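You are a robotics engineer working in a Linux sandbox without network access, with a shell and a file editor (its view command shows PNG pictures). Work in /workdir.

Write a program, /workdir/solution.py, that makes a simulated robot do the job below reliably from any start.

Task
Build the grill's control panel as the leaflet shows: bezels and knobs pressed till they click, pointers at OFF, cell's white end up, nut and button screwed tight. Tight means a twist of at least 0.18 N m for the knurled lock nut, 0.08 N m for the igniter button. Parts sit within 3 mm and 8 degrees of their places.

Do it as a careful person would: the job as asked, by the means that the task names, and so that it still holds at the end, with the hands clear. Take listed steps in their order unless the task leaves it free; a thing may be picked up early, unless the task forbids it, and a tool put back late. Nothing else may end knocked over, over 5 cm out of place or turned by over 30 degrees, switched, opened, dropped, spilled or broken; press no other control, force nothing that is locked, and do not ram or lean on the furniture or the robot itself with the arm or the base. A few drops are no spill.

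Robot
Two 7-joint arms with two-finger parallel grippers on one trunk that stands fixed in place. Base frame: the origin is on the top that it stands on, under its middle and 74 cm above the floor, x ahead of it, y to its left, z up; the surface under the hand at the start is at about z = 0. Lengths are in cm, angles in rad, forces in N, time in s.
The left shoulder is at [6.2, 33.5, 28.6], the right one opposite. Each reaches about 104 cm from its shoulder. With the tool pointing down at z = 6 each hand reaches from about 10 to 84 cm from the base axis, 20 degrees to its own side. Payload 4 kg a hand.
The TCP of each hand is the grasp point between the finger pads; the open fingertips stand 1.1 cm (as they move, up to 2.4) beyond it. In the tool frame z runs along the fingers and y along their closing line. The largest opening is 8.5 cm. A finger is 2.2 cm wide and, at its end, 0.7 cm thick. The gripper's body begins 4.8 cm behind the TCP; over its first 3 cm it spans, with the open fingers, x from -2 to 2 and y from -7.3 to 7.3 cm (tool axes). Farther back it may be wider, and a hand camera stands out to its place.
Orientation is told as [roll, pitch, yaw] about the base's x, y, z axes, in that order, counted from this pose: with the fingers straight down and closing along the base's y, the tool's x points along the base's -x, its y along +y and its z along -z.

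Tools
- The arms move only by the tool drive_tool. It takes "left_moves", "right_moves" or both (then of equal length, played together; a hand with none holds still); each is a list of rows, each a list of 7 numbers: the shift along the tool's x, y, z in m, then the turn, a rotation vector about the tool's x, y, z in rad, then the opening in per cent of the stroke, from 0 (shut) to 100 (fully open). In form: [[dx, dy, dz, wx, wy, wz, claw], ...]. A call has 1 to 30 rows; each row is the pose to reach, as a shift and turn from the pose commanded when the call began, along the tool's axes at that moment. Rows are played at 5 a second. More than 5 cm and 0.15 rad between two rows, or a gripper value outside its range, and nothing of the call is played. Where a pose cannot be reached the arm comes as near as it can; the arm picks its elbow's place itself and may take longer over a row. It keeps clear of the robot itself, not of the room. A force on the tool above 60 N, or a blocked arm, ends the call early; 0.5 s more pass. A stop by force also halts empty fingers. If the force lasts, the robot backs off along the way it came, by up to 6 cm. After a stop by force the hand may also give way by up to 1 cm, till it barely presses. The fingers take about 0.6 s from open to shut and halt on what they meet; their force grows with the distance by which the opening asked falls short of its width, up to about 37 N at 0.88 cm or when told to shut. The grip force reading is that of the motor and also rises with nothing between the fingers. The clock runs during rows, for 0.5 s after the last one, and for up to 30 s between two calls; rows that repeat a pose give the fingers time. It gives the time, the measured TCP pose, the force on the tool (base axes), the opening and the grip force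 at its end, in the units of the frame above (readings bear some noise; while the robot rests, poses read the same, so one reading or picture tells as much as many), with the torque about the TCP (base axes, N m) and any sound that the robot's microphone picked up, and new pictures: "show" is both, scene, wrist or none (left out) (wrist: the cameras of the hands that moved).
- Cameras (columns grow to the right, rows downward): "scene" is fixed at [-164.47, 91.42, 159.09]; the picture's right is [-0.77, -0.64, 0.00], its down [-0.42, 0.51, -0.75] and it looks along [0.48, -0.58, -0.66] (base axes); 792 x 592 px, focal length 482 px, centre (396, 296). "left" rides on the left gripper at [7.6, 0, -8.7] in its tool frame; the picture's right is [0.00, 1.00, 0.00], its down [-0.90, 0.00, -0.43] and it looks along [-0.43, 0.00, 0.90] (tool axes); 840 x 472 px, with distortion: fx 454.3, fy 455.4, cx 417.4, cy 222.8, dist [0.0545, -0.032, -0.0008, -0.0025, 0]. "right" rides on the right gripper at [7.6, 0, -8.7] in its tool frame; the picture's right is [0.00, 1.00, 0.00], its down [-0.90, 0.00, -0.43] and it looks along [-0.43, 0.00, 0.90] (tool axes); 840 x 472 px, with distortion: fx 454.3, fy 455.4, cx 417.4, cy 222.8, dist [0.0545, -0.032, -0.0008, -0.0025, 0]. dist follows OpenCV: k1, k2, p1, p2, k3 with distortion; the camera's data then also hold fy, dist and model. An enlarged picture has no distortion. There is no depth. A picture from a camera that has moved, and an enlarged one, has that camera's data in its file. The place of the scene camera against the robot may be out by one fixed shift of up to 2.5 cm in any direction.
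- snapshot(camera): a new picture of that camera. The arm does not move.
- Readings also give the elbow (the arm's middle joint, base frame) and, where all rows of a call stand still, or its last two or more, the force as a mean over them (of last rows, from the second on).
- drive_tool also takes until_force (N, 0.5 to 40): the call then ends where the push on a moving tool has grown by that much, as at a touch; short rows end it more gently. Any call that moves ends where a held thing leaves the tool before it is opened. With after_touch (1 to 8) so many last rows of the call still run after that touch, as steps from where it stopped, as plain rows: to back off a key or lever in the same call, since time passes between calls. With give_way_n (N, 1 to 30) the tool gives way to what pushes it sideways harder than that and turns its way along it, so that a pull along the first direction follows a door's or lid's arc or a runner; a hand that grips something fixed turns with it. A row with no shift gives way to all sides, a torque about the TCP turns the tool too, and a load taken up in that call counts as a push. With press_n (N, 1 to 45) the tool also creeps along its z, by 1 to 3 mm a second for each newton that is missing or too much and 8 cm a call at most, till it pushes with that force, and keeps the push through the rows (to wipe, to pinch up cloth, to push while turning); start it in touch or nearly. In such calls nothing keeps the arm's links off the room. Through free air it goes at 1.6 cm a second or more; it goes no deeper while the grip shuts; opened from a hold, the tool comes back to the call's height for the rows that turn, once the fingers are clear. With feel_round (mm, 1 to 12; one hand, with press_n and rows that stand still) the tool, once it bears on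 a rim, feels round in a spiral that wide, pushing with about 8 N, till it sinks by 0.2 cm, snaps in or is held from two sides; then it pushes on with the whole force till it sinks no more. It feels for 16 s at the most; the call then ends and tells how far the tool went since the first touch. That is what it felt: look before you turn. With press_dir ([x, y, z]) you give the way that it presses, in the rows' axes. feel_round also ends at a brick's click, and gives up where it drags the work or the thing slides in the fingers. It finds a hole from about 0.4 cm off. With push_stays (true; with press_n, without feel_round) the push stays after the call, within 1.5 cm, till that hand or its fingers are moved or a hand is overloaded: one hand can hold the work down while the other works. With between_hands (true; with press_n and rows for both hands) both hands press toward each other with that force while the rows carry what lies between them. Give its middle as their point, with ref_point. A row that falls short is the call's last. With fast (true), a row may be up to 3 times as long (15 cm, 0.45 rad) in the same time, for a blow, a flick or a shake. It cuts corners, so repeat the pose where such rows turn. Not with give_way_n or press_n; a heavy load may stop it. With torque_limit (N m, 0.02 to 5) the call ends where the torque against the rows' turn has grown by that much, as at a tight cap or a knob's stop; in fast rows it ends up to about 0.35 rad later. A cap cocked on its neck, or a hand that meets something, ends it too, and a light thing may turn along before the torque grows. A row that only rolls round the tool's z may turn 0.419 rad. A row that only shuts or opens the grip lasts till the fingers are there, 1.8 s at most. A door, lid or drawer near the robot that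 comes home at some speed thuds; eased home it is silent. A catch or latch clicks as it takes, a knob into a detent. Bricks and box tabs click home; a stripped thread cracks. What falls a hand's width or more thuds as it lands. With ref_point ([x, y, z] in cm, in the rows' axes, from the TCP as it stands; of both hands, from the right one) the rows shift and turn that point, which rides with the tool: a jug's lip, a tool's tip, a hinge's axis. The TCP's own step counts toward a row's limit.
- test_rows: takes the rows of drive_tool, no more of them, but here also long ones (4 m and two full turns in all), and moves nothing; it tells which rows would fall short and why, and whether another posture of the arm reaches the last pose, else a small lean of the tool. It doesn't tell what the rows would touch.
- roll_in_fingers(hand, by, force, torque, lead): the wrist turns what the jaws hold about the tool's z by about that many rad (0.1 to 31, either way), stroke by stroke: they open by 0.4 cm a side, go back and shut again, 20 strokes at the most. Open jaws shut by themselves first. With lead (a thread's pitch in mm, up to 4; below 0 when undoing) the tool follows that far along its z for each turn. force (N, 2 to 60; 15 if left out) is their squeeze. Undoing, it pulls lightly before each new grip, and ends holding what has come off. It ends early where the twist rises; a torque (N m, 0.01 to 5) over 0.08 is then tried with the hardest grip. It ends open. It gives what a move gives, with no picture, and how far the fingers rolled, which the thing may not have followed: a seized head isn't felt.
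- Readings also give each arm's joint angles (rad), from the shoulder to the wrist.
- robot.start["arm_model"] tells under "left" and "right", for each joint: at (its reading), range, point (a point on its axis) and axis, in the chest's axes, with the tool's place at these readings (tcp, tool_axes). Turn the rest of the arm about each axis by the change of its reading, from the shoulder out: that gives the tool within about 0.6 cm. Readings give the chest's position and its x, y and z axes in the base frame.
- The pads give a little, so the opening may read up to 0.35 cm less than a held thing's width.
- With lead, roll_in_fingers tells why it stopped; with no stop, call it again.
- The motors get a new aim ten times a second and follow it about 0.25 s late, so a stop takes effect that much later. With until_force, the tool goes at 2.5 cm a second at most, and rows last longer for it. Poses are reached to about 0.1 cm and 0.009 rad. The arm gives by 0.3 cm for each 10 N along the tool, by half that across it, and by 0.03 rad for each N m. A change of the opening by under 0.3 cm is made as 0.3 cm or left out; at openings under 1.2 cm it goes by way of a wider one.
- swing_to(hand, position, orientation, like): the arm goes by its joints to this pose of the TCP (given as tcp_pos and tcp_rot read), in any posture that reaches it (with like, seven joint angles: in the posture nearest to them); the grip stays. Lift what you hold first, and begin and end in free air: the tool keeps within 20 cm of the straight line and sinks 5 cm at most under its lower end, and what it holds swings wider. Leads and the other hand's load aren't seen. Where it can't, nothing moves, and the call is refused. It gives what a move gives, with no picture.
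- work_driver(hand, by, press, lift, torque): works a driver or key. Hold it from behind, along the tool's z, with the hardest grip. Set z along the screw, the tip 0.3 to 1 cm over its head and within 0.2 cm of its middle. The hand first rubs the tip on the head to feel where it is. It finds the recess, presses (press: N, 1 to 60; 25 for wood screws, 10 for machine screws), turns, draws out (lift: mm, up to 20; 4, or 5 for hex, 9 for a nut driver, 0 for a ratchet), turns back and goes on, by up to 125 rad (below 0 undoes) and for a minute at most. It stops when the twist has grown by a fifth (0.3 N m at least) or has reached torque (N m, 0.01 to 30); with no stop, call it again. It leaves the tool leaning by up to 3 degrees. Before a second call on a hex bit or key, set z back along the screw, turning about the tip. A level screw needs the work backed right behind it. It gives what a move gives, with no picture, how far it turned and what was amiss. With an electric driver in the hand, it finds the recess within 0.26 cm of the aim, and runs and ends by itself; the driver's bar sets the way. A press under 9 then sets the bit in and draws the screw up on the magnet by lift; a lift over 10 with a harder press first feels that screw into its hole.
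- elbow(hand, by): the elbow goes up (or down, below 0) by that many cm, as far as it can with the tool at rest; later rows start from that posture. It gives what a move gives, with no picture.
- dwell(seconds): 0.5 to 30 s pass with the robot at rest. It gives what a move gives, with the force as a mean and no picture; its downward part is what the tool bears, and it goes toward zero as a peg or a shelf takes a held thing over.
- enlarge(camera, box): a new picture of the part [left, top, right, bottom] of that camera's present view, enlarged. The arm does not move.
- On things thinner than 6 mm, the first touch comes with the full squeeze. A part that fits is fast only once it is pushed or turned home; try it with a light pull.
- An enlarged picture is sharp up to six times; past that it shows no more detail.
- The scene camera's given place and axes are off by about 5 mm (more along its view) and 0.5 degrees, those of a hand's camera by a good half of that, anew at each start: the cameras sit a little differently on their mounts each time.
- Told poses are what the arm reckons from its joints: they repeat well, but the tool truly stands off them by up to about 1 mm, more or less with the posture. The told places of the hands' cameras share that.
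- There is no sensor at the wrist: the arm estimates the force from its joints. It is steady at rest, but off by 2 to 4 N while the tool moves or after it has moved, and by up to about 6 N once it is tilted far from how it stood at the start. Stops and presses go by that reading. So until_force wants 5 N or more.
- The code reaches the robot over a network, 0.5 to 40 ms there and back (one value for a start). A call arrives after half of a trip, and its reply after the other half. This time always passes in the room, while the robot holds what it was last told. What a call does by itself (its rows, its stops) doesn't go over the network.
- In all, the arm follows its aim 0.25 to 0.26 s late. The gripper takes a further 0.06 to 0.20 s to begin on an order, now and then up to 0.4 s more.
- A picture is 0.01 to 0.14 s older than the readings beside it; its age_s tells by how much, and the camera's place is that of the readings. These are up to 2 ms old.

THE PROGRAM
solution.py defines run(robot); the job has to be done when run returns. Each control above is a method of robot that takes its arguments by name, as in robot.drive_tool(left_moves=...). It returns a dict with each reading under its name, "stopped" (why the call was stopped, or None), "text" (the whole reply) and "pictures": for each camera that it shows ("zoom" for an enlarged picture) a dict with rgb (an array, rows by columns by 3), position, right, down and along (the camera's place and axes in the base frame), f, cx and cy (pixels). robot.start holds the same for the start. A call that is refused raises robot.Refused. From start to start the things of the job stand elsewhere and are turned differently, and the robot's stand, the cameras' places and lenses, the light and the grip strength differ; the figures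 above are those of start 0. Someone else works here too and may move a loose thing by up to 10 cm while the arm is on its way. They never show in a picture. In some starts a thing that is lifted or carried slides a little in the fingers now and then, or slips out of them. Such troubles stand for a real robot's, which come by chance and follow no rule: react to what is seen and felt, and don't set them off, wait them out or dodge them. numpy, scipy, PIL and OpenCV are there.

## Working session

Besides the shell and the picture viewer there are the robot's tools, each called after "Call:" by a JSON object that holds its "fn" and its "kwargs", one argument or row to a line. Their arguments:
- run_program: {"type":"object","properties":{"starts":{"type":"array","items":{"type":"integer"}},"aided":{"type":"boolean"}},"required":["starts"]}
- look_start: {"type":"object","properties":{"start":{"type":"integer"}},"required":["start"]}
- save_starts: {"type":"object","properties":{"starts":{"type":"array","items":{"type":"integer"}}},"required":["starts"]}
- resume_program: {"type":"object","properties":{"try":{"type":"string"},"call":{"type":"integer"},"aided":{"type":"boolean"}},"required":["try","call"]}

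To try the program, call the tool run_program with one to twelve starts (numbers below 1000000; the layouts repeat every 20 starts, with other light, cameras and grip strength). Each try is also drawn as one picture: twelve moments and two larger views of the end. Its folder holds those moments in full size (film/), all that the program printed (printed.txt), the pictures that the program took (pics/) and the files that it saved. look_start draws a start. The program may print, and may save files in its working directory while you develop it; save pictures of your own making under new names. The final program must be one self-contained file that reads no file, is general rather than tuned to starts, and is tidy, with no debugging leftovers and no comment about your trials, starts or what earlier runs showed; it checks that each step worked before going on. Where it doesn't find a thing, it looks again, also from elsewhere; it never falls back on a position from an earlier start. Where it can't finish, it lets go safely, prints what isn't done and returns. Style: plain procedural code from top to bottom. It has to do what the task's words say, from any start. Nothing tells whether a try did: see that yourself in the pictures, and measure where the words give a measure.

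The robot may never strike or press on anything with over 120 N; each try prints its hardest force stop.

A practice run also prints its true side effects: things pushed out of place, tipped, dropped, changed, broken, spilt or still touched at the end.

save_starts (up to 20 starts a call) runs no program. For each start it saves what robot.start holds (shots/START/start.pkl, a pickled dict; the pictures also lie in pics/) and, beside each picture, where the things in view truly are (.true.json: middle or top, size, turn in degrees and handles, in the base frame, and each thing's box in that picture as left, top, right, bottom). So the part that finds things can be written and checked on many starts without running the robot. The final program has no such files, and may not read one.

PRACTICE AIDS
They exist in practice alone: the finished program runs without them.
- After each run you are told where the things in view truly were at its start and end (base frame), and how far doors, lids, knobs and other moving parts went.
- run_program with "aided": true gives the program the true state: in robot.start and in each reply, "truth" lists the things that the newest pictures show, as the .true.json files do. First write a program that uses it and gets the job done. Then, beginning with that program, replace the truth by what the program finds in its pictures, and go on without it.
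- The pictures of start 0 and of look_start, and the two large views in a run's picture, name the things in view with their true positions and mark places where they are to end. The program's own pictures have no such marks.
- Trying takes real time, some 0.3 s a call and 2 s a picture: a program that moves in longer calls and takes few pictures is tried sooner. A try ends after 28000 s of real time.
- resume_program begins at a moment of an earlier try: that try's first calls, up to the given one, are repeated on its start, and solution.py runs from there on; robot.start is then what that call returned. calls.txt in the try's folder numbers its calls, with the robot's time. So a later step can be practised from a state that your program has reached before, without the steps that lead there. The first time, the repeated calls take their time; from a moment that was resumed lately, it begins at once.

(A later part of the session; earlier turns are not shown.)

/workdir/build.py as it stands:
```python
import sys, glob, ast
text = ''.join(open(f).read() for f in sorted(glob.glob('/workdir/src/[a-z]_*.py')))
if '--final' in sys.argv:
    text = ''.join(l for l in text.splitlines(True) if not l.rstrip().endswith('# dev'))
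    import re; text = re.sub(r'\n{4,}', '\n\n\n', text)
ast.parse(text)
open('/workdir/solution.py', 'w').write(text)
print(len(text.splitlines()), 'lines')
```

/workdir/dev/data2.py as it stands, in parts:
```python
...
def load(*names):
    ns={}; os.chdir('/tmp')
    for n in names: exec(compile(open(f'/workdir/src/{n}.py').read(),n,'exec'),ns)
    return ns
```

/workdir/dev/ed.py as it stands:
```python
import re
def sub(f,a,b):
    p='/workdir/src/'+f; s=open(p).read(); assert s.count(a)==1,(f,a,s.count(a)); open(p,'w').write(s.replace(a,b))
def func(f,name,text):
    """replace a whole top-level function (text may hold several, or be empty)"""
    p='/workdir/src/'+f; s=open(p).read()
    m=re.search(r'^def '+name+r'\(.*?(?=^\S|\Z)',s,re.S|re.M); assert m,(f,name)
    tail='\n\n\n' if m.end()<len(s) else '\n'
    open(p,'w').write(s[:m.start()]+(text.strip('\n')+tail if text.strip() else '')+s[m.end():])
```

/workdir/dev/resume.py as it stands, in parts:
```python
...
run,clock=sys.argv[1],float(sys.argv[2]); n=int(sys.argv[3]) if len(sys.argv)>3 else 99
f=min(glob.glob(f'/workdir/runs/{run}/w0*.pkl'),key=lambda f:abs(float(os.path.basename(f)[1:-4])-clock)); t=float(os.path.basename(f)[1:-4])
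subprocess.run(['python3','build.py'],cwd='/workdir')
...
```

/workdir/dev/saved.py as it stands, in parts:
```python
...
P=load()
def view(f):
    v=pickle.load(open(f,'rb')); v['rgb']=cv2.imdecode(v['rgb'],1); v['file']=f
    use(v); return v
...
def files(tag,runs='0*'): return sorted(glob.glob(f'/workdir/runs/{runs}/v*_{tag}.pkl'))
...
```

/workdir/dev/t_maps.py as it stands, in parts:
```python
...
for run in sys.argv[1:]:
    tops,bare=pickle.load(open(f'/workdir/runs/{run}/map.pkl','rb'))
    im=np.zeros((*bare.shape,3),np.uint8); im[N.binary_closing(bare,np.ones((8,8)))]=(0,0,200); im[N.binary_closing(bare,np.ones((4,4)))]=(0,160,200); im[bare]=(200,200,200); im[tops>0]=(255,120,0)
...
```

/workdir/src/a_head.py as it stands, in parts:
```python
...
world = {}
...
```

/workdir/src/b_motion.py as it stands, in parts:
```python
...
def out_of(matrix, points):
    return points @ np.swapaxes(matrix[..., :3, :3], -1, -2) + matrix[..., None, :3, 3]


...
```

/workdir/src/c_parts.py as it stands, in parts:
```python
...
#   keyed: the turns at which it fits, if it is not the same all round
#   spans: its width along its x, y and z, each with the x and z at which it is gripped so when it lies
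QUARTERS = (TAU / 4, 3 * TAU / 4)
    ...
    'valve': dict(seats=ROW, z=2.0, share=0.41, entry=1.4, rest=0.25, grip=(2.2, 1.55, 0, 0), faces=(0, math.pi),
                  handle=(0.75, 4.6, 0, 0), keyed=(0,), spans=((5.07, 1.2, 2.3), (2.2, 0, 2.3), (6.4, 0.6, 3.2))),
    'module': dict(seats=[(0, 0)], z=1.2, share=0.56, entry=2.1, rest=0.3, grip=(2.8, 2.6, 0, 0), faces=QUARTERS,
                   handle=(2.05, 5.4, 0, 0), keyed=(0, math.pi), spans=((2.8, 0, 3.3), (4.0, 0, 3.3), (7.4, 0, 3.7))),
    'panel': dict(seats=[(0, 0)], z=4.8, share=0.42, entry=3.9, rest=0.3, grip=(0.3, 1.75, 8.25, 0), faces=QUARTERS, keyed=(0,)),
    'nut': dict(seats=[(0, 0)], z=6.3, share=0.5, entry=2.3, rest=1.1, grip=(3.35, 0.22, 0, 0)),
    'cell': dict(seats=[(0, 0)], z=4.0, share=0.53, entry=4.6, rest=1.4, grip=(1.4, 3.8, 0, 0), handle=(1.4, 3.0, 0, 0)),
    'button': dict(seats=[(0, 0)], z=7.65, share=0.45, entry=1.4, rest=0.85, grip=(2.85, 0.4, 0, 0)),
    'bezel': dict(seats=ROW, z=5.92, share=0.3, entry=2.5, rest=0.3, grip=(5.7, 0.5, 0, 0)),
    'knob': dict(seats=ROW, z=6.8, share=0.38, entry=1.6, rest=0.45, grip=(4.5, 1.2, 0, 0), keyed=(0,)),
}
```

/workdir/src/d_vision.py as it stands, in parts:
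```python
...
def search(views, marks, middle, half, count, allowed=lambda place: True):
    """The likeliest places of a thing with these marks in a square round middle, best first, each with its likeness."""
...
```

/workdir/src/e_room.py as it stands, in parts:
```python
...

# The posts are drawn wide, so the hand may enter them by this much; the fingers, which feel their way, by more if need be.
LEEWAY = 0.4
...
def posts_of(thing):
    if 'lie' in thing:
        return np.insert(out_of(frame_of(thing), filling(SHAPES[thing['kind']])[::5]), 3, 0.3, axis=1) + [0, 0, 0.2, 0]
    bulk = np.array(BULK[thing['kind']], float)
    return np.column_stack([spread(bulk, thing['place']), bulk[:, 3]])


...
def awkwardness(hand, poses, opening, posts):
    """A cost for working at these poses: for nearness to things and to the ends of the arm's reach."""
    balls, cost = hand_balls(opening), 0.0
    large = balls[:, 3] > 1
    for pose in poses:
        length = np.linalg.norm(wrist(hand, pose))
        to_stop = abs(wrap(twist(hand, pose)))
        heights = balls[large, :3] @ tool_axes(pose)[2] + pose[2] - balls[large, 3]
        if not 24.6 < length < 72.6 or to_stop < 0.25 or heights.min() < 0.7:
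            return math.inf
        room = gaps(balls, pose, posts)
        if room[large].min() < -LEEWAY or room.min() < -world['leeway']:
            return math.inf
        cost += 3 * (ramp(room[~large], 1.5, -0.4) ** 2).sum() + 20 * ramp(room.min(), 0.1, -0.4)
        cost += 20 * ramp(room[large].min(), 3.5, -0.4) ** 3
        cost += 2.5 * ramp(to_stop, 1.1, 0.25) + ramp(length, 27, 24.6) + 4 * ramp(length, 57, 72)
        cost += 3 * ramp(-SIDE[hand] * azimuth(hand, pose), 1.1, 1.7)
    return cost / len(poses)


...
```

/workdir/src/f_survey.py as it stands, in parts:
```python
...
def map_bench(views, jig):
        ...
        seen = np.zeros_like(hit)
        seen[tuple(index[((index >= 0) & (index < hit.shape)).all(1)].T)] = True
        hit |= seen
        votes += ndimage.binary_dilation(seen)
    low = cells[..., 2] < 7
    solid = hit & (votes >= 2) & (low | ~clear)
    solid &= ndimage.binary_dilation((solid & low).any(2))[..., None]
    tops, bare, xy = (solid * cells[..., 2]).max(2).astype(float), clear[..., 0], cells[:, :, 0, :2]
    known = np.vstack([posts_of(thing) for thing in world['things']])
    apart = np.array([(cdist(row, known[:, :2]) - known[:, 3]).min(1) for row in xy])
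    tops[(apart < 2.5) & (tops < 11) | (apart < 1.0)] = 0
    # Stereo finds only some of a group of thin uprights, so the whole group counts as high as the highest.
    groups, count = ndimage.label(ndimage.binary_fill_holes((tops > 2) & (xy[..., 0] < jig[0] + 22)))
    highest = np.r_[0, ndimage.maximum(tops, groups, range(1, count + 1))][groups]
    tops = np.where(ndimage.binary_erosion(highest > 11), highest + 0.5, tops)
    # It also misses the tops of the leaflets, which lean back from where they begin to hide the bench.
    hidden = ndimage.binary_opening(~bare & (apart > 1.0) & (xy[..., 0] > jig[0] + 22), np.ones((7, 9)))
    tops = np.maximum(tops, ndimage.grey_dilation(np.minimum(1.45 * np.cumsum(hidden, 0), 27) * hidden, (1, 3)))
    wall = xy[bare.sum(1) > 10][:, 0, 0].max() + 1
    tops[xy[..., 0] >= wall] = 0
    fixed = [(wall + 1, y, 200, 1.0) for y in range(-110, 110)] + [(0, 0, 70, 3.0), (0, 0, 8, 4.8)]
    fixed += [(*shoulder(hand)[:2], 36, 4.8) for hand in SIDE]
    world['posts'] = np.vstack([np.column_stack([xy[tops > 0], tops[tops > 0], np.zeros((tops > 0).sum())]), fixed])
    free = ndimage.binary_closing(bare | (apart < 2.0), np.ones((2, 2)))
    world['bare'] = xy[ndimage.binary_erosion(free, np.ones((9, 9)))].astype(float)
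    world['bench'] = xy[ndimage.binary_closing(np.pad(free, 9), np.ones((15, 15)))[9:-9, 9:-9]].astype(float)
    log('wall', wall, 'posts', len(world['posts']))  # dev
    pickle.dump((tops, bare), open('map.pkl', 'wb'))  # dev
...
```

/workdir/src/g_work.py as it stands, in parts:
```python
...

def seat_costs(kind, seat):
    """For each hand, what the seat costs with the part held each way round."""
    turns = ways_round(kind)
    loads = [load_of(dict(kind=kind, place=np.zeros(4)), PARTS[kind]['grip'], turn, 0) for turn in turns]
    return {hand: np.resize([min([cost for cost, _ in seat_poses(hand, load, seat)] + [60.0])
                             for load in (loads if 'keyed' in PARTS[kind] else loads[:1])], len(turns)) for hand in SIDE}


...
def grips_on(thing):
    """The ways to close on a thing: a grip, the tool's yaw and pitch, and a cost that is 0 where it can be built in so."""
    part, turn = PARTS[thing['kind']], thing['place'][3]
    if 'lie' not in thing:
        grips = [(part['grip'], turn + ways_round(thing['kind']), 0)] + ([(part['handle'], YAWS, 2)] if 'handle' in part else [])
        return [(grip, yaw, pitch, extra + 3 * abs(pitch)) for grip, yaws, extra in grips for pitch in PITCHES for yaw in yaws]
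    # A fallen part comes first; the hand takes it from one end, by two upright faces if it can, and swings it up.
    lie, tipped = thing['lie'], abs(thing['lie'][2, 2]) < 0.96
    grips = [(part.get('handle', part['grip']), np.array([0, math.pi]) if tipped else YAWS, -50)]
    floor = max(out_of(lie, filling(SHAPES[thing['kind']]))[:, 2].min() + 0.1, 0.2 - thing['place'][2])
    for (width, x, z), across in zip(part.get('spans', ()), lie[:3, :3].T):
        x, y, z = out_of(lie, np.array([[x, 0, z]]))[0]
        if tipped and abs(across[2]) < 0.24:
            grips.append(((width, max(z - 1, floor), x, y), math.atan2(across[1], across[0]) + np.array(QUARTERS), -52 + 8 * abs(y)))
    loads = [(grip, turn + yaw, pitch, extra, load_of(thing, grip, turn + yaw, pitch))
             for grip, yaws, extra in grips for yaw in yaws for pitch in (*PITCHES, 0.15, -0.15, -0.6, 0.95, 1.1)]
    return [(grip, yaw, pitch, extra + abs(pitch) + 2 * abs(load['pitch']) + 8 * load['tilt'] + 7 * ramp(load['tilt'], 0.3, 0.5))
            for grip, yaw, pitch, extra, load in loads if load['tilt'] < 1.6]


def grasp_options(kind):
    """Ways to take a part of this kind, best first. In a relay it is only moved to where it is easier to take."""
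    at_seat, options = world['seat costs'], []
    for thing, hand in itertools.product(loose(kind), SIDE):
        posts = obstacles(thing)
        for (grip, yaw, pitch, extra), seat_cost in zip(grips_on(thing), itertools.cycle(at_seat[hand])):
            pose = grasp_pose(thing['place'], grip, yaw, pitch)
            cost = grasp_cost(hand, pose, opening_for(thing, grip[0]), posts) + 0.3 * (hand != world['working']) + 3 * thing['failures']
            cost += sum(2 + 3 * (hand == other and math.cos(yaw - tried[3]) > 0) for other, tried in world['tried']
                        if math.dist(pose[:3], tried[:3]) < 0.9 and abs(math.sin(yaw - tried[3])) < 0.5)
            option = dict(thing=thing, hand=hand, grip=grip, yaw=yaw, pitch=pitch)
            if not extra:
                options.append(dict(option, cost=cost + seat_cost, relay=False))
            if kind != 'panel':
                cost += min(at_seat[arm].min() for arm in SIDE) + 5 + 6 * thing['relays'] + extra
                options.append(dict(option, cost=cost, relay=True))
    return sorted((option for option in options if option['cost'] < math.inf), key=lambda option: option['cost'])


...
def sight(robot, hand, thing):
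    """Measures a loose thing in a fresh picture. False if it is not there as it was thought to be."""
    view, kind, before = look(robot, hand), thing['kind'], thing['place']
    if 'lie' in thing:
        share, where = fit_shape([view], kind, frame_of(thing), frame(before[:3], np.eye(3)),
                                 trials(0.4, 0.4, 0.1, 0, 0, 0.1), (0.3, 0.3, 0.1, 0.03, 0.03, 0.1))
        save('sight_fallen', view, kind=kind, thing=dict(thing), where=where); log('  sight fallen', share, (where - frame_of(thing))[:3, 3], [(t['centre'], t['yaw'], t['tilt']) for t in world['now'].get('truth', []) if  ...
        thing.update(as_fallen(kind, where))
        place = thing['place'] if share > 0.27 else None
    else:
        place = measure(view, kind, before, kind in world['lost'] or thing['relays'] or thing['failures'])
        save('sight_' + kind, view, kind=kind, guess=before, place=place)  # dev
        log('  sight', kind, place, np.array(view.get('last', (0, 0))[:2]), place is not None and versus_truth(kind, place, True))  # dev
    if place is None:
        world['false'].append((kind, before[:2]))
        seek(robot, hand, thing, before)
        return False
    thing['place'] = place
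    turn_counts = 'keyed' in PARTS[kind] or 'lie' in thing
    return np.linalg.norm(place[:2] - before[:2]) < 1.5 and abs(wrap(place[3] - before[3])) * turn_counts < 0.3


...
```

View /workdir/runs/035_start87/film.png

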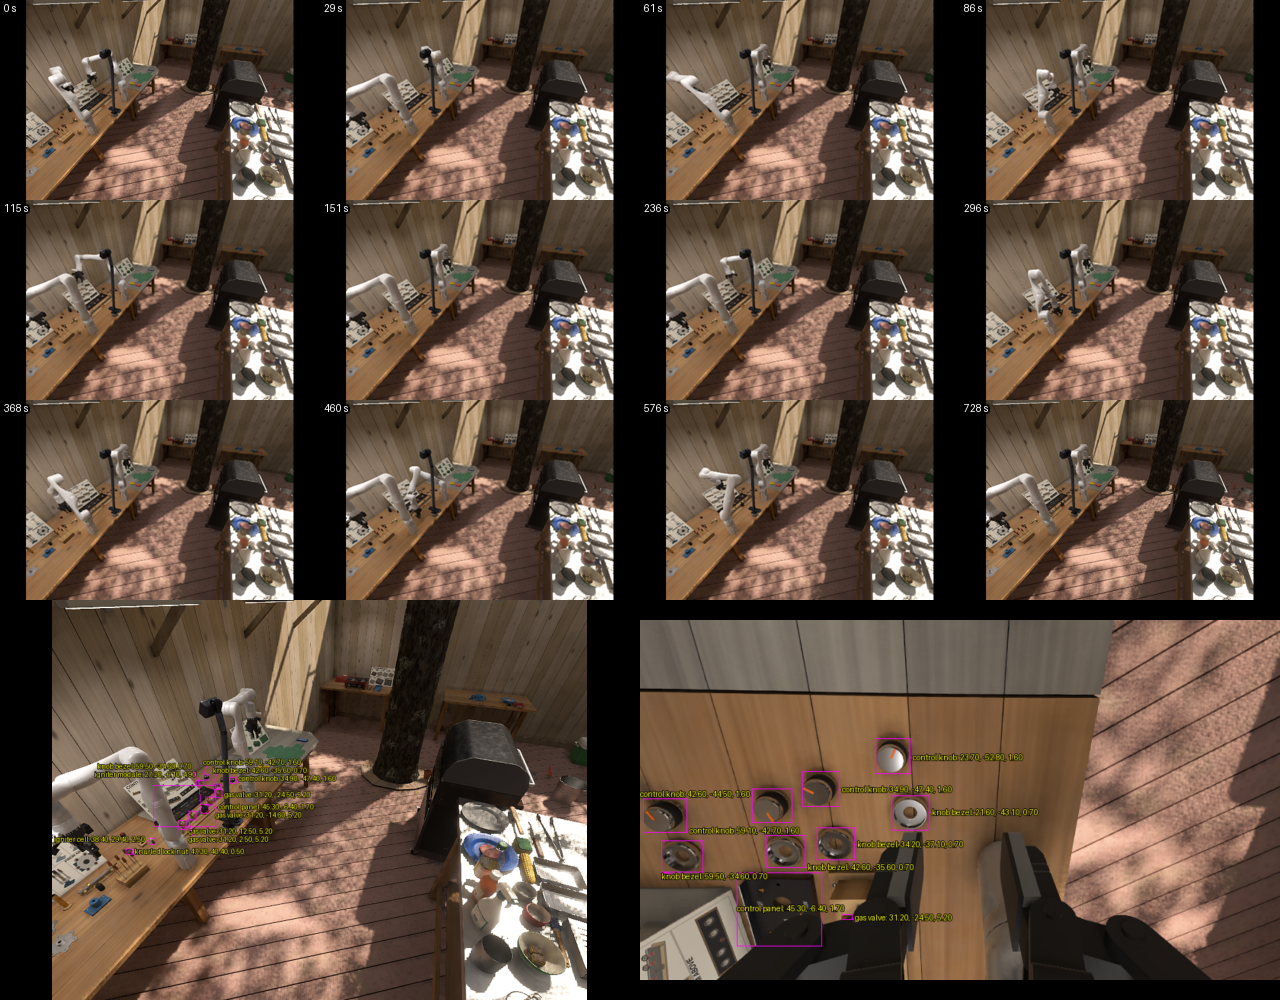

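```bash
cd /workdir && grep -n "def stereo_points" -A32 src/d_vision.py; cat > /tmp/v8.py <<'E'
import sys; sys.path.insert(0,'/workdir/dev')
from saved import *
fs=files('again_panel','035_start87')[:10]
vs=[view(f) for f in fs]
for v in vs: print(v['position'].round(1))
ims=[cv2.resize(v['rgb'][...,::-1],None,fx=0.75,fy=0.75) for v in (vs[3],vs[4],vs[5],vs[6])]
cv2.imwrite('/tmp/l1.png',np.vstack([np.hstack(ims[:2]),np.hstack(ims[2:])]))
E
python3 /tmp/v8.py
```

```text
307:def stereo_points(view, others):
308-    """Points that stand clear of the bench, found by matching one view against its neighbours height by height."""
309-    def flat(view):
310-        lens = np.array([[view['f'], 0, view['cx']], [0, view['fy'], view['cy']], [0, 0, 1]])
311-        small = lens / [[3], [3], [1]]
312-        size = (view['rgb'].shape[1] // 3, view['rgb'].shape[0] // 3)
313-        pixels = np.dstack(cv2.initUndistortRectifyMap(lens, np.array(view['dist']), None, small, size, cv2.CV_32FC1))
314-        image = sample(np.log(cv2.GaussianBlur(view['rgb'].astype(np.float32), (0, 0), 1.6) + 10), pixels)
315-        position, axes = camera(view)
316-        return image - cv2.blur(image, (9, 9)), shown(view, pixels).astype(np.float32), position, axes @ np.linalg.inv(small)
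317-
318-    def local(image):
319-        return cv2.blur(cv2.transform(image, np.ones((1, 3))), (7, 7))
320-
321-    image, valid, position, rays = flat(view)
322-    others = [flat(other) for other in others]
323-    size, energy = valid.shape[::-1], local(image * image)
324-    heights = np.arange(0, 29, 0.4)
325-    match = np.zeros((len(heights), *valid.shape), np.float32)
326-    for k, z in enumerate(heights):
327-        alike = []
328-        for image2, valid2, position2, rays2 in others:
329-            warp = np.linalg.inv(rays2) @ (rays + np.outer(position - position2, rays[2]) / (z - position[2]))
330-            moved, seen = (cv2.warpPerspective(a, warp, size, flags=cv2.INTER_LINEAR | cv2.WARP_INVERSE_MAP) for a in (image2, valid2))
331-            alike.append(2 * local(image * moved) / (energy + local(moved * moved) + 0.002) * (cv2.blur(seen, (7, 7)) > 0.99))
332-        match[k] = np.sort(alike, 0)[-2:].mean(0)
333-    best = match.argmax(0)
334-    rival = np.where(np.abs(np.arange(len(heights))[:, None, None] - best) > 4, match, 0).max(0)
335-    v, u = np.nonzero((match.max(0) > np.maximum(0.6, rival + 0.15)) & (heights[best] > 1.5) & (cv2.blur(valid, (7, 7)) > 0.99))
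336-    directions = np.column_stack([u, v, np.ones(len(u))]) @ rays.T
337-    return position + directions * ((heights[best[v, u]] - position[2]) / directions[:, 2])[:, None]
[20.  55.7 49.7]
[19.9 47.3 50.6]
[20.1 36.7 51.1]
[22.1 20.7 51.1]
[23.9  5.  51.3]
[54.   2.7 48.2]
[54.  17.7 48.1]
[54.  32.9 48. ]
[53.2 38.7 47.8]
[53.  39.2 47.5]
```

View /tmp/l1.png

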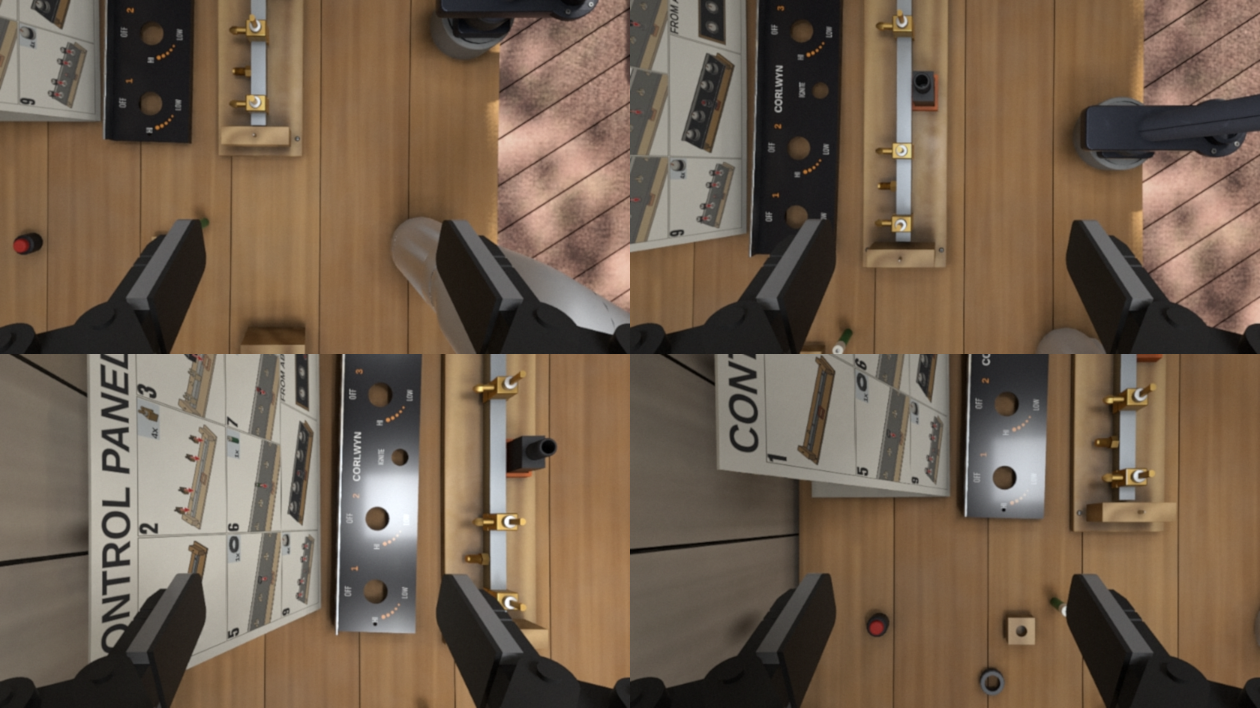

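```bash
cd /workdir && cat > /tmp/v9.py <<'E'
import sys; sys.path.insert(0,'/workdir/dev')
from saved import *
np.set_printoptions(linewidth=220,suppress=True)
fs=files('again_panel','035_start87')[:20]
vs=[view(f) for f in fs]
pts=[]
for v in vs:
    others=sorted(vs,key=lambda o:np.linalg.norm(o['position']-v['position']))[1:7]
    p=P['stereo_points'](v,others); pts.append(p)
p=np.vstack(pts); p=p[(p[:,0]>52)&(p[:,0]<75)&(p[:,1]>-25)&(p[:,1]<8)]
for x in np.arange(52,74):
    q=p[np.abs(p[:,0]-x)<0.5,2]
    if len(q): print(x,len(q),np.percentile(q,[5,25,50,75,95,100]).round(1))
E
python3 /tmp/v9.py
```

```text
54 103 [1.6 2.4 2.4 3.2 3.2 3.6]
55 509 [2.4 3.2 3.2 4.  4.4 4.8]
56 823 [3.2 4.4 4.8 5.6 6.4 7.6]
57 853 [4.8 5.6 6.  6.8 7.6 9.2]
58 907 [ 5.6  6.8  7.6  9.2  9.6 12. ]
59 266 [ 7.6  9.2  9.6 10.4 11.6 12. ]
60 148 [ 8.8  9.6 10.8 12.4 12.8 12.8]
61 77 [ 4.  12.8 13.2 15.2 15.2 15.2]
62 169 [ 2.8  4.  15.2 15.2 15.6 15.6]
63 136 [ 3.6 15.2 15.6 18.4 18.8 19.6]
64 174 [ 3.5 18.4 18.8 19.2 19.6 20. ]
65 60 [ 1.6 19.2 19.8 20.  20.  20.4]
66 30 [ 1.6  1.6  1.6 19.5 20.2 20.4]
67 27 [ 1.6  1.6  1.6  8.4 14.8 15.2]
69 2 [ 9.  11.4 14.4 17.4 19.8 20.4]
72 3 [ 5.3  9.  13.6 13.6 13.6 13.6]
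73 11 [ 1.6  2.   3.2  8.6 13.4 13.6]
```

```bash
cd /workdir && cat > /tmp/v10.py <<'E'
import pickle,glob,numpy as np,cv2,re
ims=[];seen={}
for f in sorted(glob.glob('runs/03*/map.pkl')+glob.glob('runs/02[6-9]*/map.pkl')):
    s=int(re.search(r'start(\d+)',f).group(1)); seen[s%20]=f
for k in sorted(seen):
    tops,bare=pickle.load(open(seen[k],'rb'))
    im=cv2.applyColorMap((np.clip(tops/28,0,1)*255).astype(np.uint8),cv2.COLORMAP_JET); im[tops==0]=(60,60,60); im[(tops==0)&bare]=(200,220,230)
    im=cv2.resize(im[::-1,::-1][:95],None,fx=2,fy=2,interpolation=cv2.INTER_NEAREST); cv2.putText(im,str(k),(5,20),0,0.7,(255,255,255),2); ims.append(im)
while len(ims)%4: ims.append(ims[0]*0)
cv2.imwrite('/tmp/maps.png',np.vstack([np.hstack(ims[i:i+4]) for i in range(0,len(ims),4)])); print(seen)
E
python3 /tmp/v10.py
```

```text
{0: 'runs/032_start80/map.pkl', 7: 'runs/035_start87/map.pkl', 8: 'runs/035_start88/map.pkl', 9: 'runs/035_start89/map.pkl', 10: 'runs/035_start90/map.pkl', 11: 'runs/026_start71/map.pkl', 12: 'runs/026_start72/map.pkl', 1: 'runs/032_start81/map.pkl', 13: 'runs/029_start73/map.pkl', 2: 'runs/032_start82/map.pkl', 5: 'runs/032_start85/map.pkl', 14: 'runs/035_start94/map.pkl', 3: 'runs/032_start83/map.pkl', 15: 'runs/029_start75/map.pkl', 16: 'runs/029_start76/map.pkl', 17: 'runs/035_start97/map.pkl', 18: 'runs/032_start98/map.pkl', 19: 'runs/029_start79/map.pkl', 4: 'runs/032_start84/map.pkl', 6: 'runs/035_start86/map.pkl'}
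```

View /tmp/maps.png

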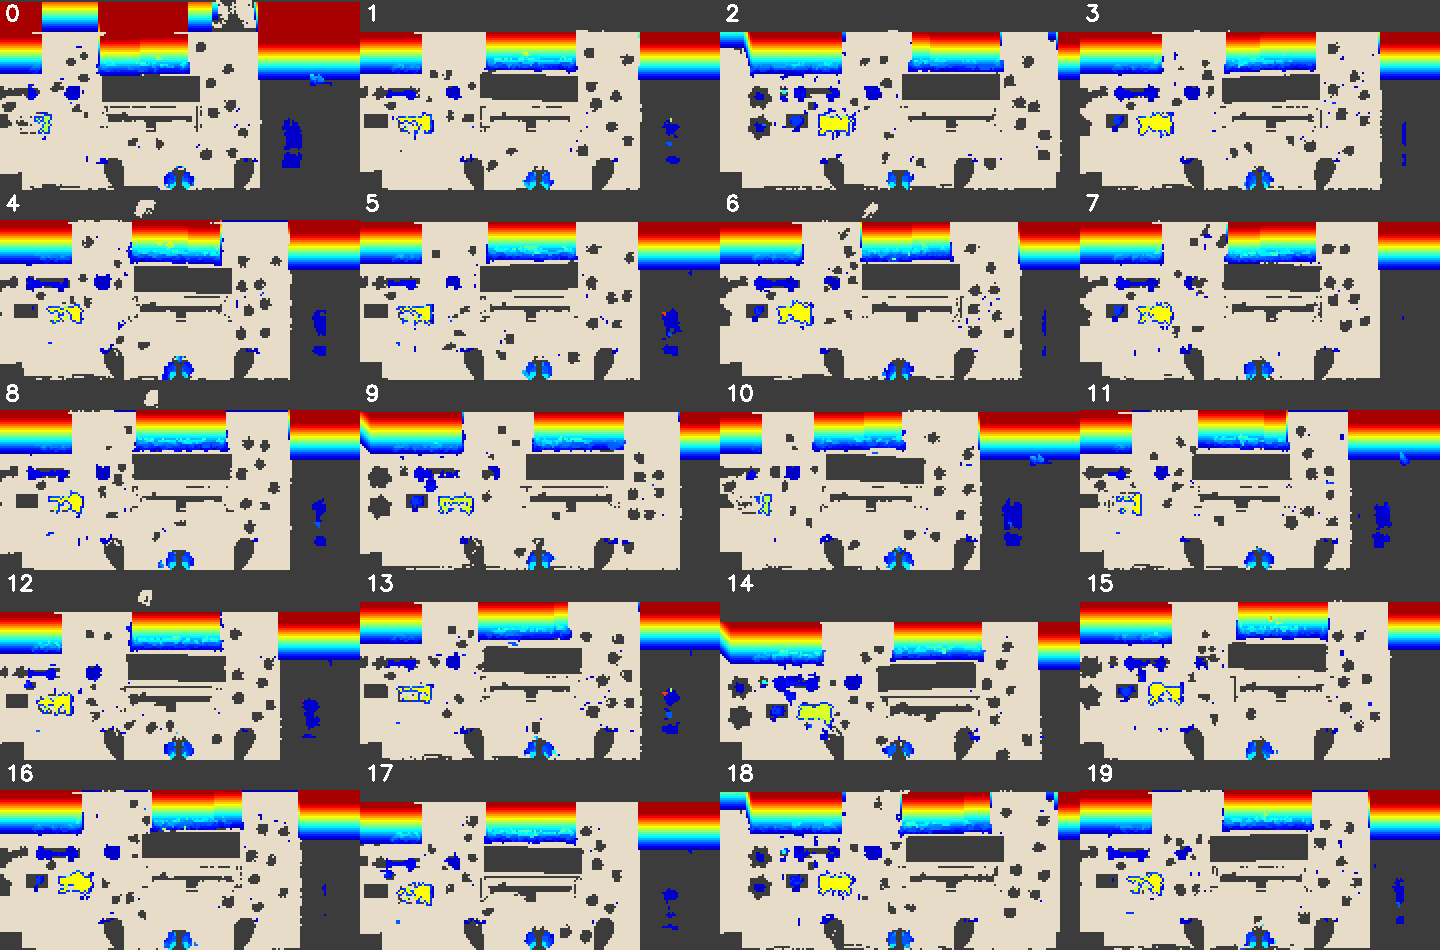

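```bash
cd /workdir && cat > /tmp/v11.py <<'E'
import pickle,glob,numpy as np,re
for f in sorted(glob.glob('runs/03*/map.pkl')+glob.glob('runs/02[3-9]*/map.pkl')):
    tops,bare=pickle.load(open(f,'rb')); x=np.arange(110)-20; n=bare.sum(1)
    old=x[n>10].max()+1; new=x[(x>45)&(n<=10)].min()
    print(f[5:17],int(re.search(r'start(\d+)',f).group(1))%20,old,new, n[new+20-3:new+20+6].tolist() if old!=new else '')
E
python3 /tmp/v11.py | awk '{printf "%s; ", $0} END{print ""}'
```

```text
023_start0/m 0 74 74 ; 023_start10/ 10 74 74 ; 023_start11/ 11 74 74 ; 023_start12/ 12 69 69 ; 023_start4/m 4 75 75 ; 023_start6/m 6 74 74 ; 024_start10/ 10 74 74 ; 024_start11/ 11 74 74 ; 024_start3/m 3 74 74 ; 024_start4/m 4 74 74 ; 024_start6/m 6 75 75 ; 024_start8/m 8 74 74 ; 025_start60/ 0 74 74 ; 025_start61/ 1 74 74 ; 025_start62/ 2 75 75 ; 025_start63/ 3 74 74 ; 025_start64/ 4 85 74 [67, 68, 77, 7, 0, 3, 7, 9, 9]; 025_start65/ 5 74 74 ; 025_start66/ 6 74 74 ; 026_start60/ 0 74 74 ; 026_start67/ 7 75 75 ; 026_start68/ 8 74 74 ; 026_start69/ 9 74 74 ; 026_start70/ 10 74 74 ; 026_start71/ 11 75 75 ; 026_start72/ 12 69 69 ; 027_start0/m 0 74 74 ; 027_start1/m 1 74 74 ; 027_start13/ 13 75 75 ; 027_start2/m 2 74 74 ; 027_start5/m 5 74 74 ; 027_start7/m 7 75 75 ; 028_start0/m 0 74 74 ; 028_start13/ 13 74 74 ; 028_start14/ 14 64 64 ; 028_start2/m 2 74 74 ; 028_start3/m 3 74 74 ; 028_start9/m 9 74 74 ; 029_start73/ 13 74 74 ; 029_start74/ 14 65 65 ; 029_start75/ 15 74 74 ; 029_start76/ 16 75 75 ; 029_start77/ 17 70 70 ; 029_start78/ 18 75 75 ; 029_start79/ 19 75 75 ; 032_start80/ 0 89 74 [67, 70, 83, 0, 0, 11, 12, 11, 9]; 032_start81/ 1 74 74 ; 032_start82/ 2 74 74 ; 032_start83/ 3 74 74 ; 032_start84/ 4 75 75 ; 032_start85/ 5 74 74 ; 032_start98/ 18 74 74 ; 035_start86/ 6 74 74 ; 035_start87/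 7 74 74 ; 035_start88/ 8 75 75 ; 035_start89/ 9 74 74 ; 035_start90/ 10 74 74 ; 035_start94/ 14 64 64 ; 035_start97/ 17 69 69 ; 
```

```bash
cd /workdir && cat > /tmp/e1.py <<'E'
import sys; sys.path.insert(0,'/workdir/dev')
from ed import *
sub('f_survey.py',"""    # It also misses the tops of the leaflets, which lean back from where they begin to hide the bench.
    hidden = ndimage.binary_opening(~bare & (apart > 1.0) & (xy[..., 0] > jig[0] + 22), np.ones((7, 9)))
    tops = np.maximum(tops, ndimage.grey_dilation(np.minimum(1.45 * np.cumsum(hidden, 0), 27) * hidden, (1, 3)))
    wall = xy[bare.sum(1) > 10][:, 0, 0].max() + 1
""","""    # It does badly on the leaflets, which lean back at 60 degrees from where they begin to hide the bench.
    hidden = ndimage.binary_opening(~bare & (apart > 1.0) & behind, np.ones((7, 9)))
    slope = ndimage.grey_dilation(np.minimum(1.7 * np.cumsum(hidden, 0), 27) * hidden, (1, 3))
    tops = np.where(slope > 0, slope, tops)
    wall = xy[behind[:, 0] & (bare.sum(1) <= 10), 0, 0].min(initial=90)
""")
sub('f_survey.py',"""    groups, count = ndimage.label(ndimage.binary_fill_holes((tops > 2) & (xy[..., 0] < jig[0] + 22)))""",
"""    groups, count = ndimage.label(ndimage.binary_fill_holes((tops > 2) & ~behind))""")
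sub('f_survey.py',"""    known = np.vstack([posts_of(thing) for thing in world['things']])
    apart = np.array(""","""    known, behind = np.vstack([posts_of(thing) for thing in world['things']]), xy[..., 0] > jig[0] + 22
    apart = np.array(""")
sub('e_room.py',"if room[large].min() < -LEEWAY or room.min() < -world['leeway']:","if room[large].min() < -2 * LEEWAY or room.min() < -world['leeway']:")
sub('e_room.py',"# The posts are drawn wide, so the hand may enter them by this much; the fingers, which feel their way, by more if need be.",
"# The posts are drawn wide, so the hand may enter them by this much; by more where there is no other way.")
sub('c_parts.py',"#   spans: its width along its x, y and z, each with the x and z at which it is gripped so when it lies",
"#   spans: how it can be gripped when it lies: along which of its axes, its width there, and at which x and z")
sub('c_parts.py',"spans=((5.07, 1.2, 2.3), (2.2, 0, 2.3), (6.4, 0.6, 3.2))","spans=((0, 5.07, 1.2, 2.3), (1, 2.2, 0, 2.3), (2, 6.4, 0.6, 3.2))")
sub('c_parts.py',"spans=((2.8, 0, 3.3), (4.0, 0, 3.3), (7.4, 0, 3.7))","spans=((0, 2.8, 0, 3.3), (1, 4.0, 0, 3.3), (2, 7.4, 0, 3.7))")
sub('c_parts.py',"grip=(1.4, 3.8, 0, 0), handle=(1.4, 3.0, 0, 0)),","grip=(1.4, 3.8, 0, 0),\n                 handle=(1.4, 3.0, 0, 0), spans=((2, 5.0, 0, 2.5),)),")
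sub('c_parts.py',"grip=(2.85, 0.4, 0, 0)),","grip=(2.85, 0.4, 0, 0), spans=((2, 2.3, 0, 1.15),)),")
sub('c_parts.py',"grip=(4.5, 1.2, 0, 0), keyed=(0,)),","grip=(4.5, 1.2, 0, 0), keyed=(0,), spans=((2, 3.15, 0, 1.6),)),")
sub('g_work.py',"""    for (width, x, z), across in zip(part.get('spans', ()), lie[:3, :3].T):
        x, y, z = out_of(lie, np.array([[x, 0, z]]))[0]
""","""    for axis, width, x, z in part.get('spans', ()):
        (x, y, z), across = out_of(lie, np.array([[x, 0, z]]))[0], lie[:3, axis]
""")
E
python3 /tmp/e1.py; sed -n '/\[530\]/,$p' runs/035_start89/log.txt | grep -n "cell\|PLAN" | cut -c1-220 | head -40; grep "found fallen\|NO PLAN" runs/035_start89/log.txt
```

```text
18:[718] choose cell (0, 0) left at [50.902, 23.182, 0.0, 0.0] yaw 1.047 pitch 0 w 1.4 cost 5.182  end [27.049, -16.046, 10.306, 0.783, 0.0]
19:[721]   sight cell [51.109, 23.193, 0.0, 0.0] [0.994, 0.849] 
23:[734]   DROPPED cell [35.16, -4.0, 18.86, 0.859, 0.0]
25:[843]    fallen? cell [53.0, -9.296, 0.0] 0.665 [53.594, -6.024, 0.676] tilt 1.558 [18, 18, 18]
26:[843]    fallen? cell [53.318, -6.537, 0.0] 0.306 [53.181, -9.631, 0.712] tilt 1.589 [18, 18, 18]
27:[843]    fallen? cell [53.051, -8.836, 0.0] 0.666 [53.592, -6.024, 0.675] tilt 1.557 [18, 18, 18]
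28:[843] found fallen cell 0.666 [53.309, -8.508, 0.71] []
29:[843]   NO PLAN [[53.1, -10.0, -2.7, -1.7]]
30:[1008]    fallen? cell [52.95, -9.265, 0.0] 0.665 [53.587, -6.017, 0.678] tilt 1.563 [18, 18, 18]
31:[1008]    fallen? cell [53.046, -8.832, 0.0] 0.665 [53.587, -6.018, 0.676] tilt 1.562 [18, 18, 18]
32:[1008]    fallen? cell [53.32, -6.527, 0.0] 0.37 [53.186, -9.643, 0.711] tilt 1.592 [18, 18, 18]
33:[1008] found fallen cell 0.665 [53.312, -8.502, 0.698] []
34:[1008]   NO PLAN [[53.1, -10.0, -2.7, -1.7]]
35:[1173]    fallen? cell [52.933, -9.298, 0.0] 0.652 [53.583, -6.021, 0.672] tilt 1.565 [18, 18, 18]
36:[1173]    fallen? cell [53.045, -8.836, 0.0] 0.647 [53.582, -6.022, 0.668] tilt 1.563 [18, 18, 18]
37:[1173]    fallen? cell [53.316, -6.532, 0.0] 0.372 [53.17, -9.644, 0.706] tilt 1.591 [18, 18, 18]
38:[1173] found fallen cell 0.652 [53.3, -8.505, 0.687] []
39:[1173]   NO PLAN [[53.1, -10.0, -2.7, -1.7]]
40:[1334]    fallen? cell [52.9, -9.365, 0.0] 0.64 [53.573, -6.019, 0.59] tilt 1.569 [18, 18, 18]
41:[1334]    fallen? cell [53.051, -8.85, 0.0] 0.647 [53.574, -6.02, 0.587] tilt 1.567 [18, 18, 18]
42:[1334]    fallen? cell [53.339, -6.537, 0.0] 0.372 [53.182, -9.64, 0.619] tilt 1.585 [18, 18, 18]
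43:[1334] found fallen cell 0.647 [53.301, -8.505, 0.596] []
44:[1334]   NO PLAN [[53.1, -10.0, -2.8, -1.7]]
[843] found fallen cell 0.666 [53.309, -8.508, 0.71] []
[843]   NO PLAN [[53.1, -10.0, -2.7, -1.7]]
[1008] found fallen cell 0.665 [53.312, -8.502, 0.698] []
[1008]   NO PLAN [[53.1, -10.0, -2.7, -1.7]]
[1173] found fallen cell 0.652 [53.3, -8.505, 0.687] []
[1173]   NO PLAN [[53.1, -10.0, -2.7, -1.7]]
[1334] found fallen cell 0.647 [53.301, -8.505, 0.596] []
[1334]   NO PLAN [[53.1, -10.0, -2.8, -1.7]]
```

```bash
cd /workdir && cat > /tmp/v12.py <<'E'
import sys; sys.path.insert(0,'/workdir/dev')
from saved import *
from scipy import ndimage
from scipy.spatial.distance import cdist
np.set_printoptions(linewidth=220,suppress=True)
def patch(run,src,dst):
    W0,_,_=pickle.load(open(sorted(glob.glob(f'runs/{run}/w0*.pkl'))[0],'rb')); tops,bare=pickle.load(open(f'runs/{run}/map.pkl','rb'))
    xy=np.moveaxis(np.indices((110,180)),0,-1)+[-20,-90]; known=np.vstack([P['posts_of'](t) for t in W0['things']])
    apart=np.array([(cdist(row, known[:, :2]) - known[:, 3]).min(1) for row in xy]); behind=xy[...,0]>W0['jig']['left'][0]+22
    hidden = ndimage.binary_opening(~bare & (apart > 1.0) & behind, np.ones((7, 9)))
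    slope = ndimage.grey_dilation(np.minimum(1.7 * np.cumsum(hidden, 0), 27) * hidden, (1, 3))
    W,kind,seat=pickle.load(open(f'runs/{run}/{src}','rb')); p=W['posts']
    for q in p:
        if q[3]==0 and slope[int(q[0])+20,int(q[1])+90]>0: q[2]=slope[int(q[0])+20,int(q[1])+90]
    pickle.dump((W,kind,seat),open(f'runs/{run}/{dst}','wb')); return W
W=patch('035_start87','w00522.5.pkl','w00522.5.pkl'); P['world'].update(W); P['world']['seat costs']=P['seat_costs']('panel',(0,0))
print([(round(o['cost'],1),o['hand'],round(o['yaw'],2),o['pitch']) for o in P['grasp_options']('panel')[:6]])
W=patch('035_start89','w00843.1.pkl','w00843.1.pkl'); P['world'].update(W); P['world']['seat costs']=P['seat_costs']('cell',(0,0))
print(P['world']['leeway'],P['world']['false']); P['world']['leeway']=0.4
where=P['frame']([53.592,-6.024,0.675],P['turned'](math.atan2(-8.508+6.024,53.309-53.592),1.557))
P['enter']('cell',**P['as_fallen']('cell',where))
for lee in (0.4,0.8):
  P['world']['leeway']=lee
  print([(round(o['cost'],1),o['hand'],round(o['yaw'],2),o['pitch'],np.round(o['grip'],1).tolist()) for o in P['grasp_options']('cell')[:8]])
E
python3 /tmp/v12.py
```

```text
[(np.float64(1.3), 'right', np.float64(4.69), 0), (np.float64(2.1), 'left', np.float64(1.55), 0), (np.float64(2.4), 'right', np.float64(1.55), 0), (np.float64(4.1), 'left', np.float64(4.69), 0)]
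0.8 [('cell', array([53.13848056, -9.99788444]))]
[(np.float64(-22.1), 'right', np.float64(3.03), 0.5, [5.0, 3.0, -1.5, 0.0]), (np.float64(-21.9), 'right', np.float64(3.03), 0.75, [5.0, 3.0, -1.5, 0.0]), (np.float64(-21.8), 'left', np.float64(3.03), 0.5, [5.0, 3.0, -1.5, 0.0]), (np.float64(-21.6), 'left', np.float64(3.03), 0.75, [5.0, 3.0, -1.5, 0.0]), (np.float64(-21.2), 'right', np.float64(1.46), -0.5, [1.4, 3.0, 0.0, 0.0]), (np.float64(-21.0), 'right', np.float64(-0.11), -0.3, [5.0, 3.0, -1.5, 0.0]), (np.float64(-20.9), 'right', np.float64(-0.11), -0.5, [5.0, 3.0, -1.5, 0.0]), (np.float64(-20.7), 'left', np.float64(-0.11), -0.3, [5.0, 3.0, -1.5, 0.0])]
[(np.float64(-22.1), 'right', np.float64(3.03), 0.5, [5.0, 3.0, -1.5, 0.0]), (np.float64(-21.9), 'right', np.float64(3.03), 0.75, [5.0, 3.0, -1.5, 0.0]), (np.float64(-21.8), 'left', np.float64(3.03), 0.5, [5.0, 3.0, -1.5, 0.0]), (np.float64(-21.6), 'left', np.float64(3.03), 0.75, [5.0, 3.0, -1.5, 0.0]), (np.float64(-21.2), 'right', np.float64(1.46), -0.5, [1.4, 3.0, 0.0, 0.0]), (np.float64(-21.0), 'right', np.float64(-0.11), -0.3, [5.0, 3.0, -1.5, 0.0]), (np.float64(-20.9), 'right', np.float64(-0.11), -0.5, [5.0, 3.0, -1.5, 0.0]), (np.float64(-20.7), 'left', np.float64(-0.11), -0.3, [5.0, 3.0, -1.5, 0.0])]
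```

```bash
cd /workdir && python3 dev/resume.py 035_start89 843.1 2
```

```text
1711 lines
try 035_start89 call 491 world /workdir/runs/035_start89/w00843.1.pkl
```

Call:
{"fn": "resume_program", "kwargs": {
  "try": "035_start89",
  "call": 491
}}

```text
start 89: the program ran to its end; ended at 1774 s after 425 calls; force stops 0; side effects: none; picture: runs/036_start89/film.png
truly, at the start (base frame, cm): control panel middle [45.8, -18.1, 1.7], turned -90.0 degrees; gas valve middle [31.6, 25.6, 3.2], turned -125.0 degrees; igniter module middle [8.6, -0.2, 3.7], turned 103.0 degrees; igniter cell middle [51.1, 23.2, 2.5], turned -2.0 degrees; knob bezel middle [22.4, -47.7, 0.7], turned 123.0 degrees; control knob middle [5.8, -45.0, 1.6], turned 94.0 degrees; knob bezel middle [32.2, -46.9, 0.7], turned -98.0 degrees; control knob middle [22.1, -55.5, 1.6], turned 88.0 degrees; knob bezel middle [40.9, -50.4, 0.7], turned -78.0 degrees; control knob middle [33.2, -60.3, 1.6], turned 156.0 degrees; knob bezel middle [50.2, -50.4, 0.7], turned 62.0 degrees; control knob middle [42.4, -59.6, 1.6], turned 162.0 degrees; knurled lock nut middle [57.9, 11.6, 0.5], turned 167.0 degrees; igniter button middle [64.3, 18.4, 1.3], turned 108.0 degrees; leaflet middle [64.0, -19.8, 13.3], turned -90.0 degrees
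truly, at the end (base frame, cm): control panel middle [30.0, -16.0, 6.5], turned -90.0 degrees; gas valve middle [31.2, -24.5, 5.2], turned -91.0 degrees; gas valve middle [31.2, 2.5, 5.2], turned -90.0 degrees; gas valve middle [31.2, -34.6, 5.2], turned -90.0 degrees; gas valve middle [31.2, -7.5, 5.2], turned -90.0 degrees; igniter module middle [27.1, -16.0, 4.9], turned 88.0 degrees; knob bezel middle [22.4, -47.7, 0.7], turned 123.0 degrees; control knob middle [5.8, -45.0, 1.6], turned 94.0 degrees; knob bezel middle [32.2, -46.9, 0.7], turned -98.0 degrees; control knob middle [22.1, -55.5, 1.6], turned 88.0 degrees; knob bezel middle [40.9, -50.4, 0.7], turned -78.0 degrees; control knob middle [33.2, -60.3, 1.6], turned 156.0 degrees; knob bezel middle [50.2, -50.4, 0.7], turned 62.0 degrees; control knob middle [42.4, -59.6, 1.6], turned 162.0 degrees; knurled lock nut middle [27.1, -16.0, 6.8], turned 81.0 degrees; igniter button middle [27.1, -16.0, 8.9], turned 63.0 degrees
```

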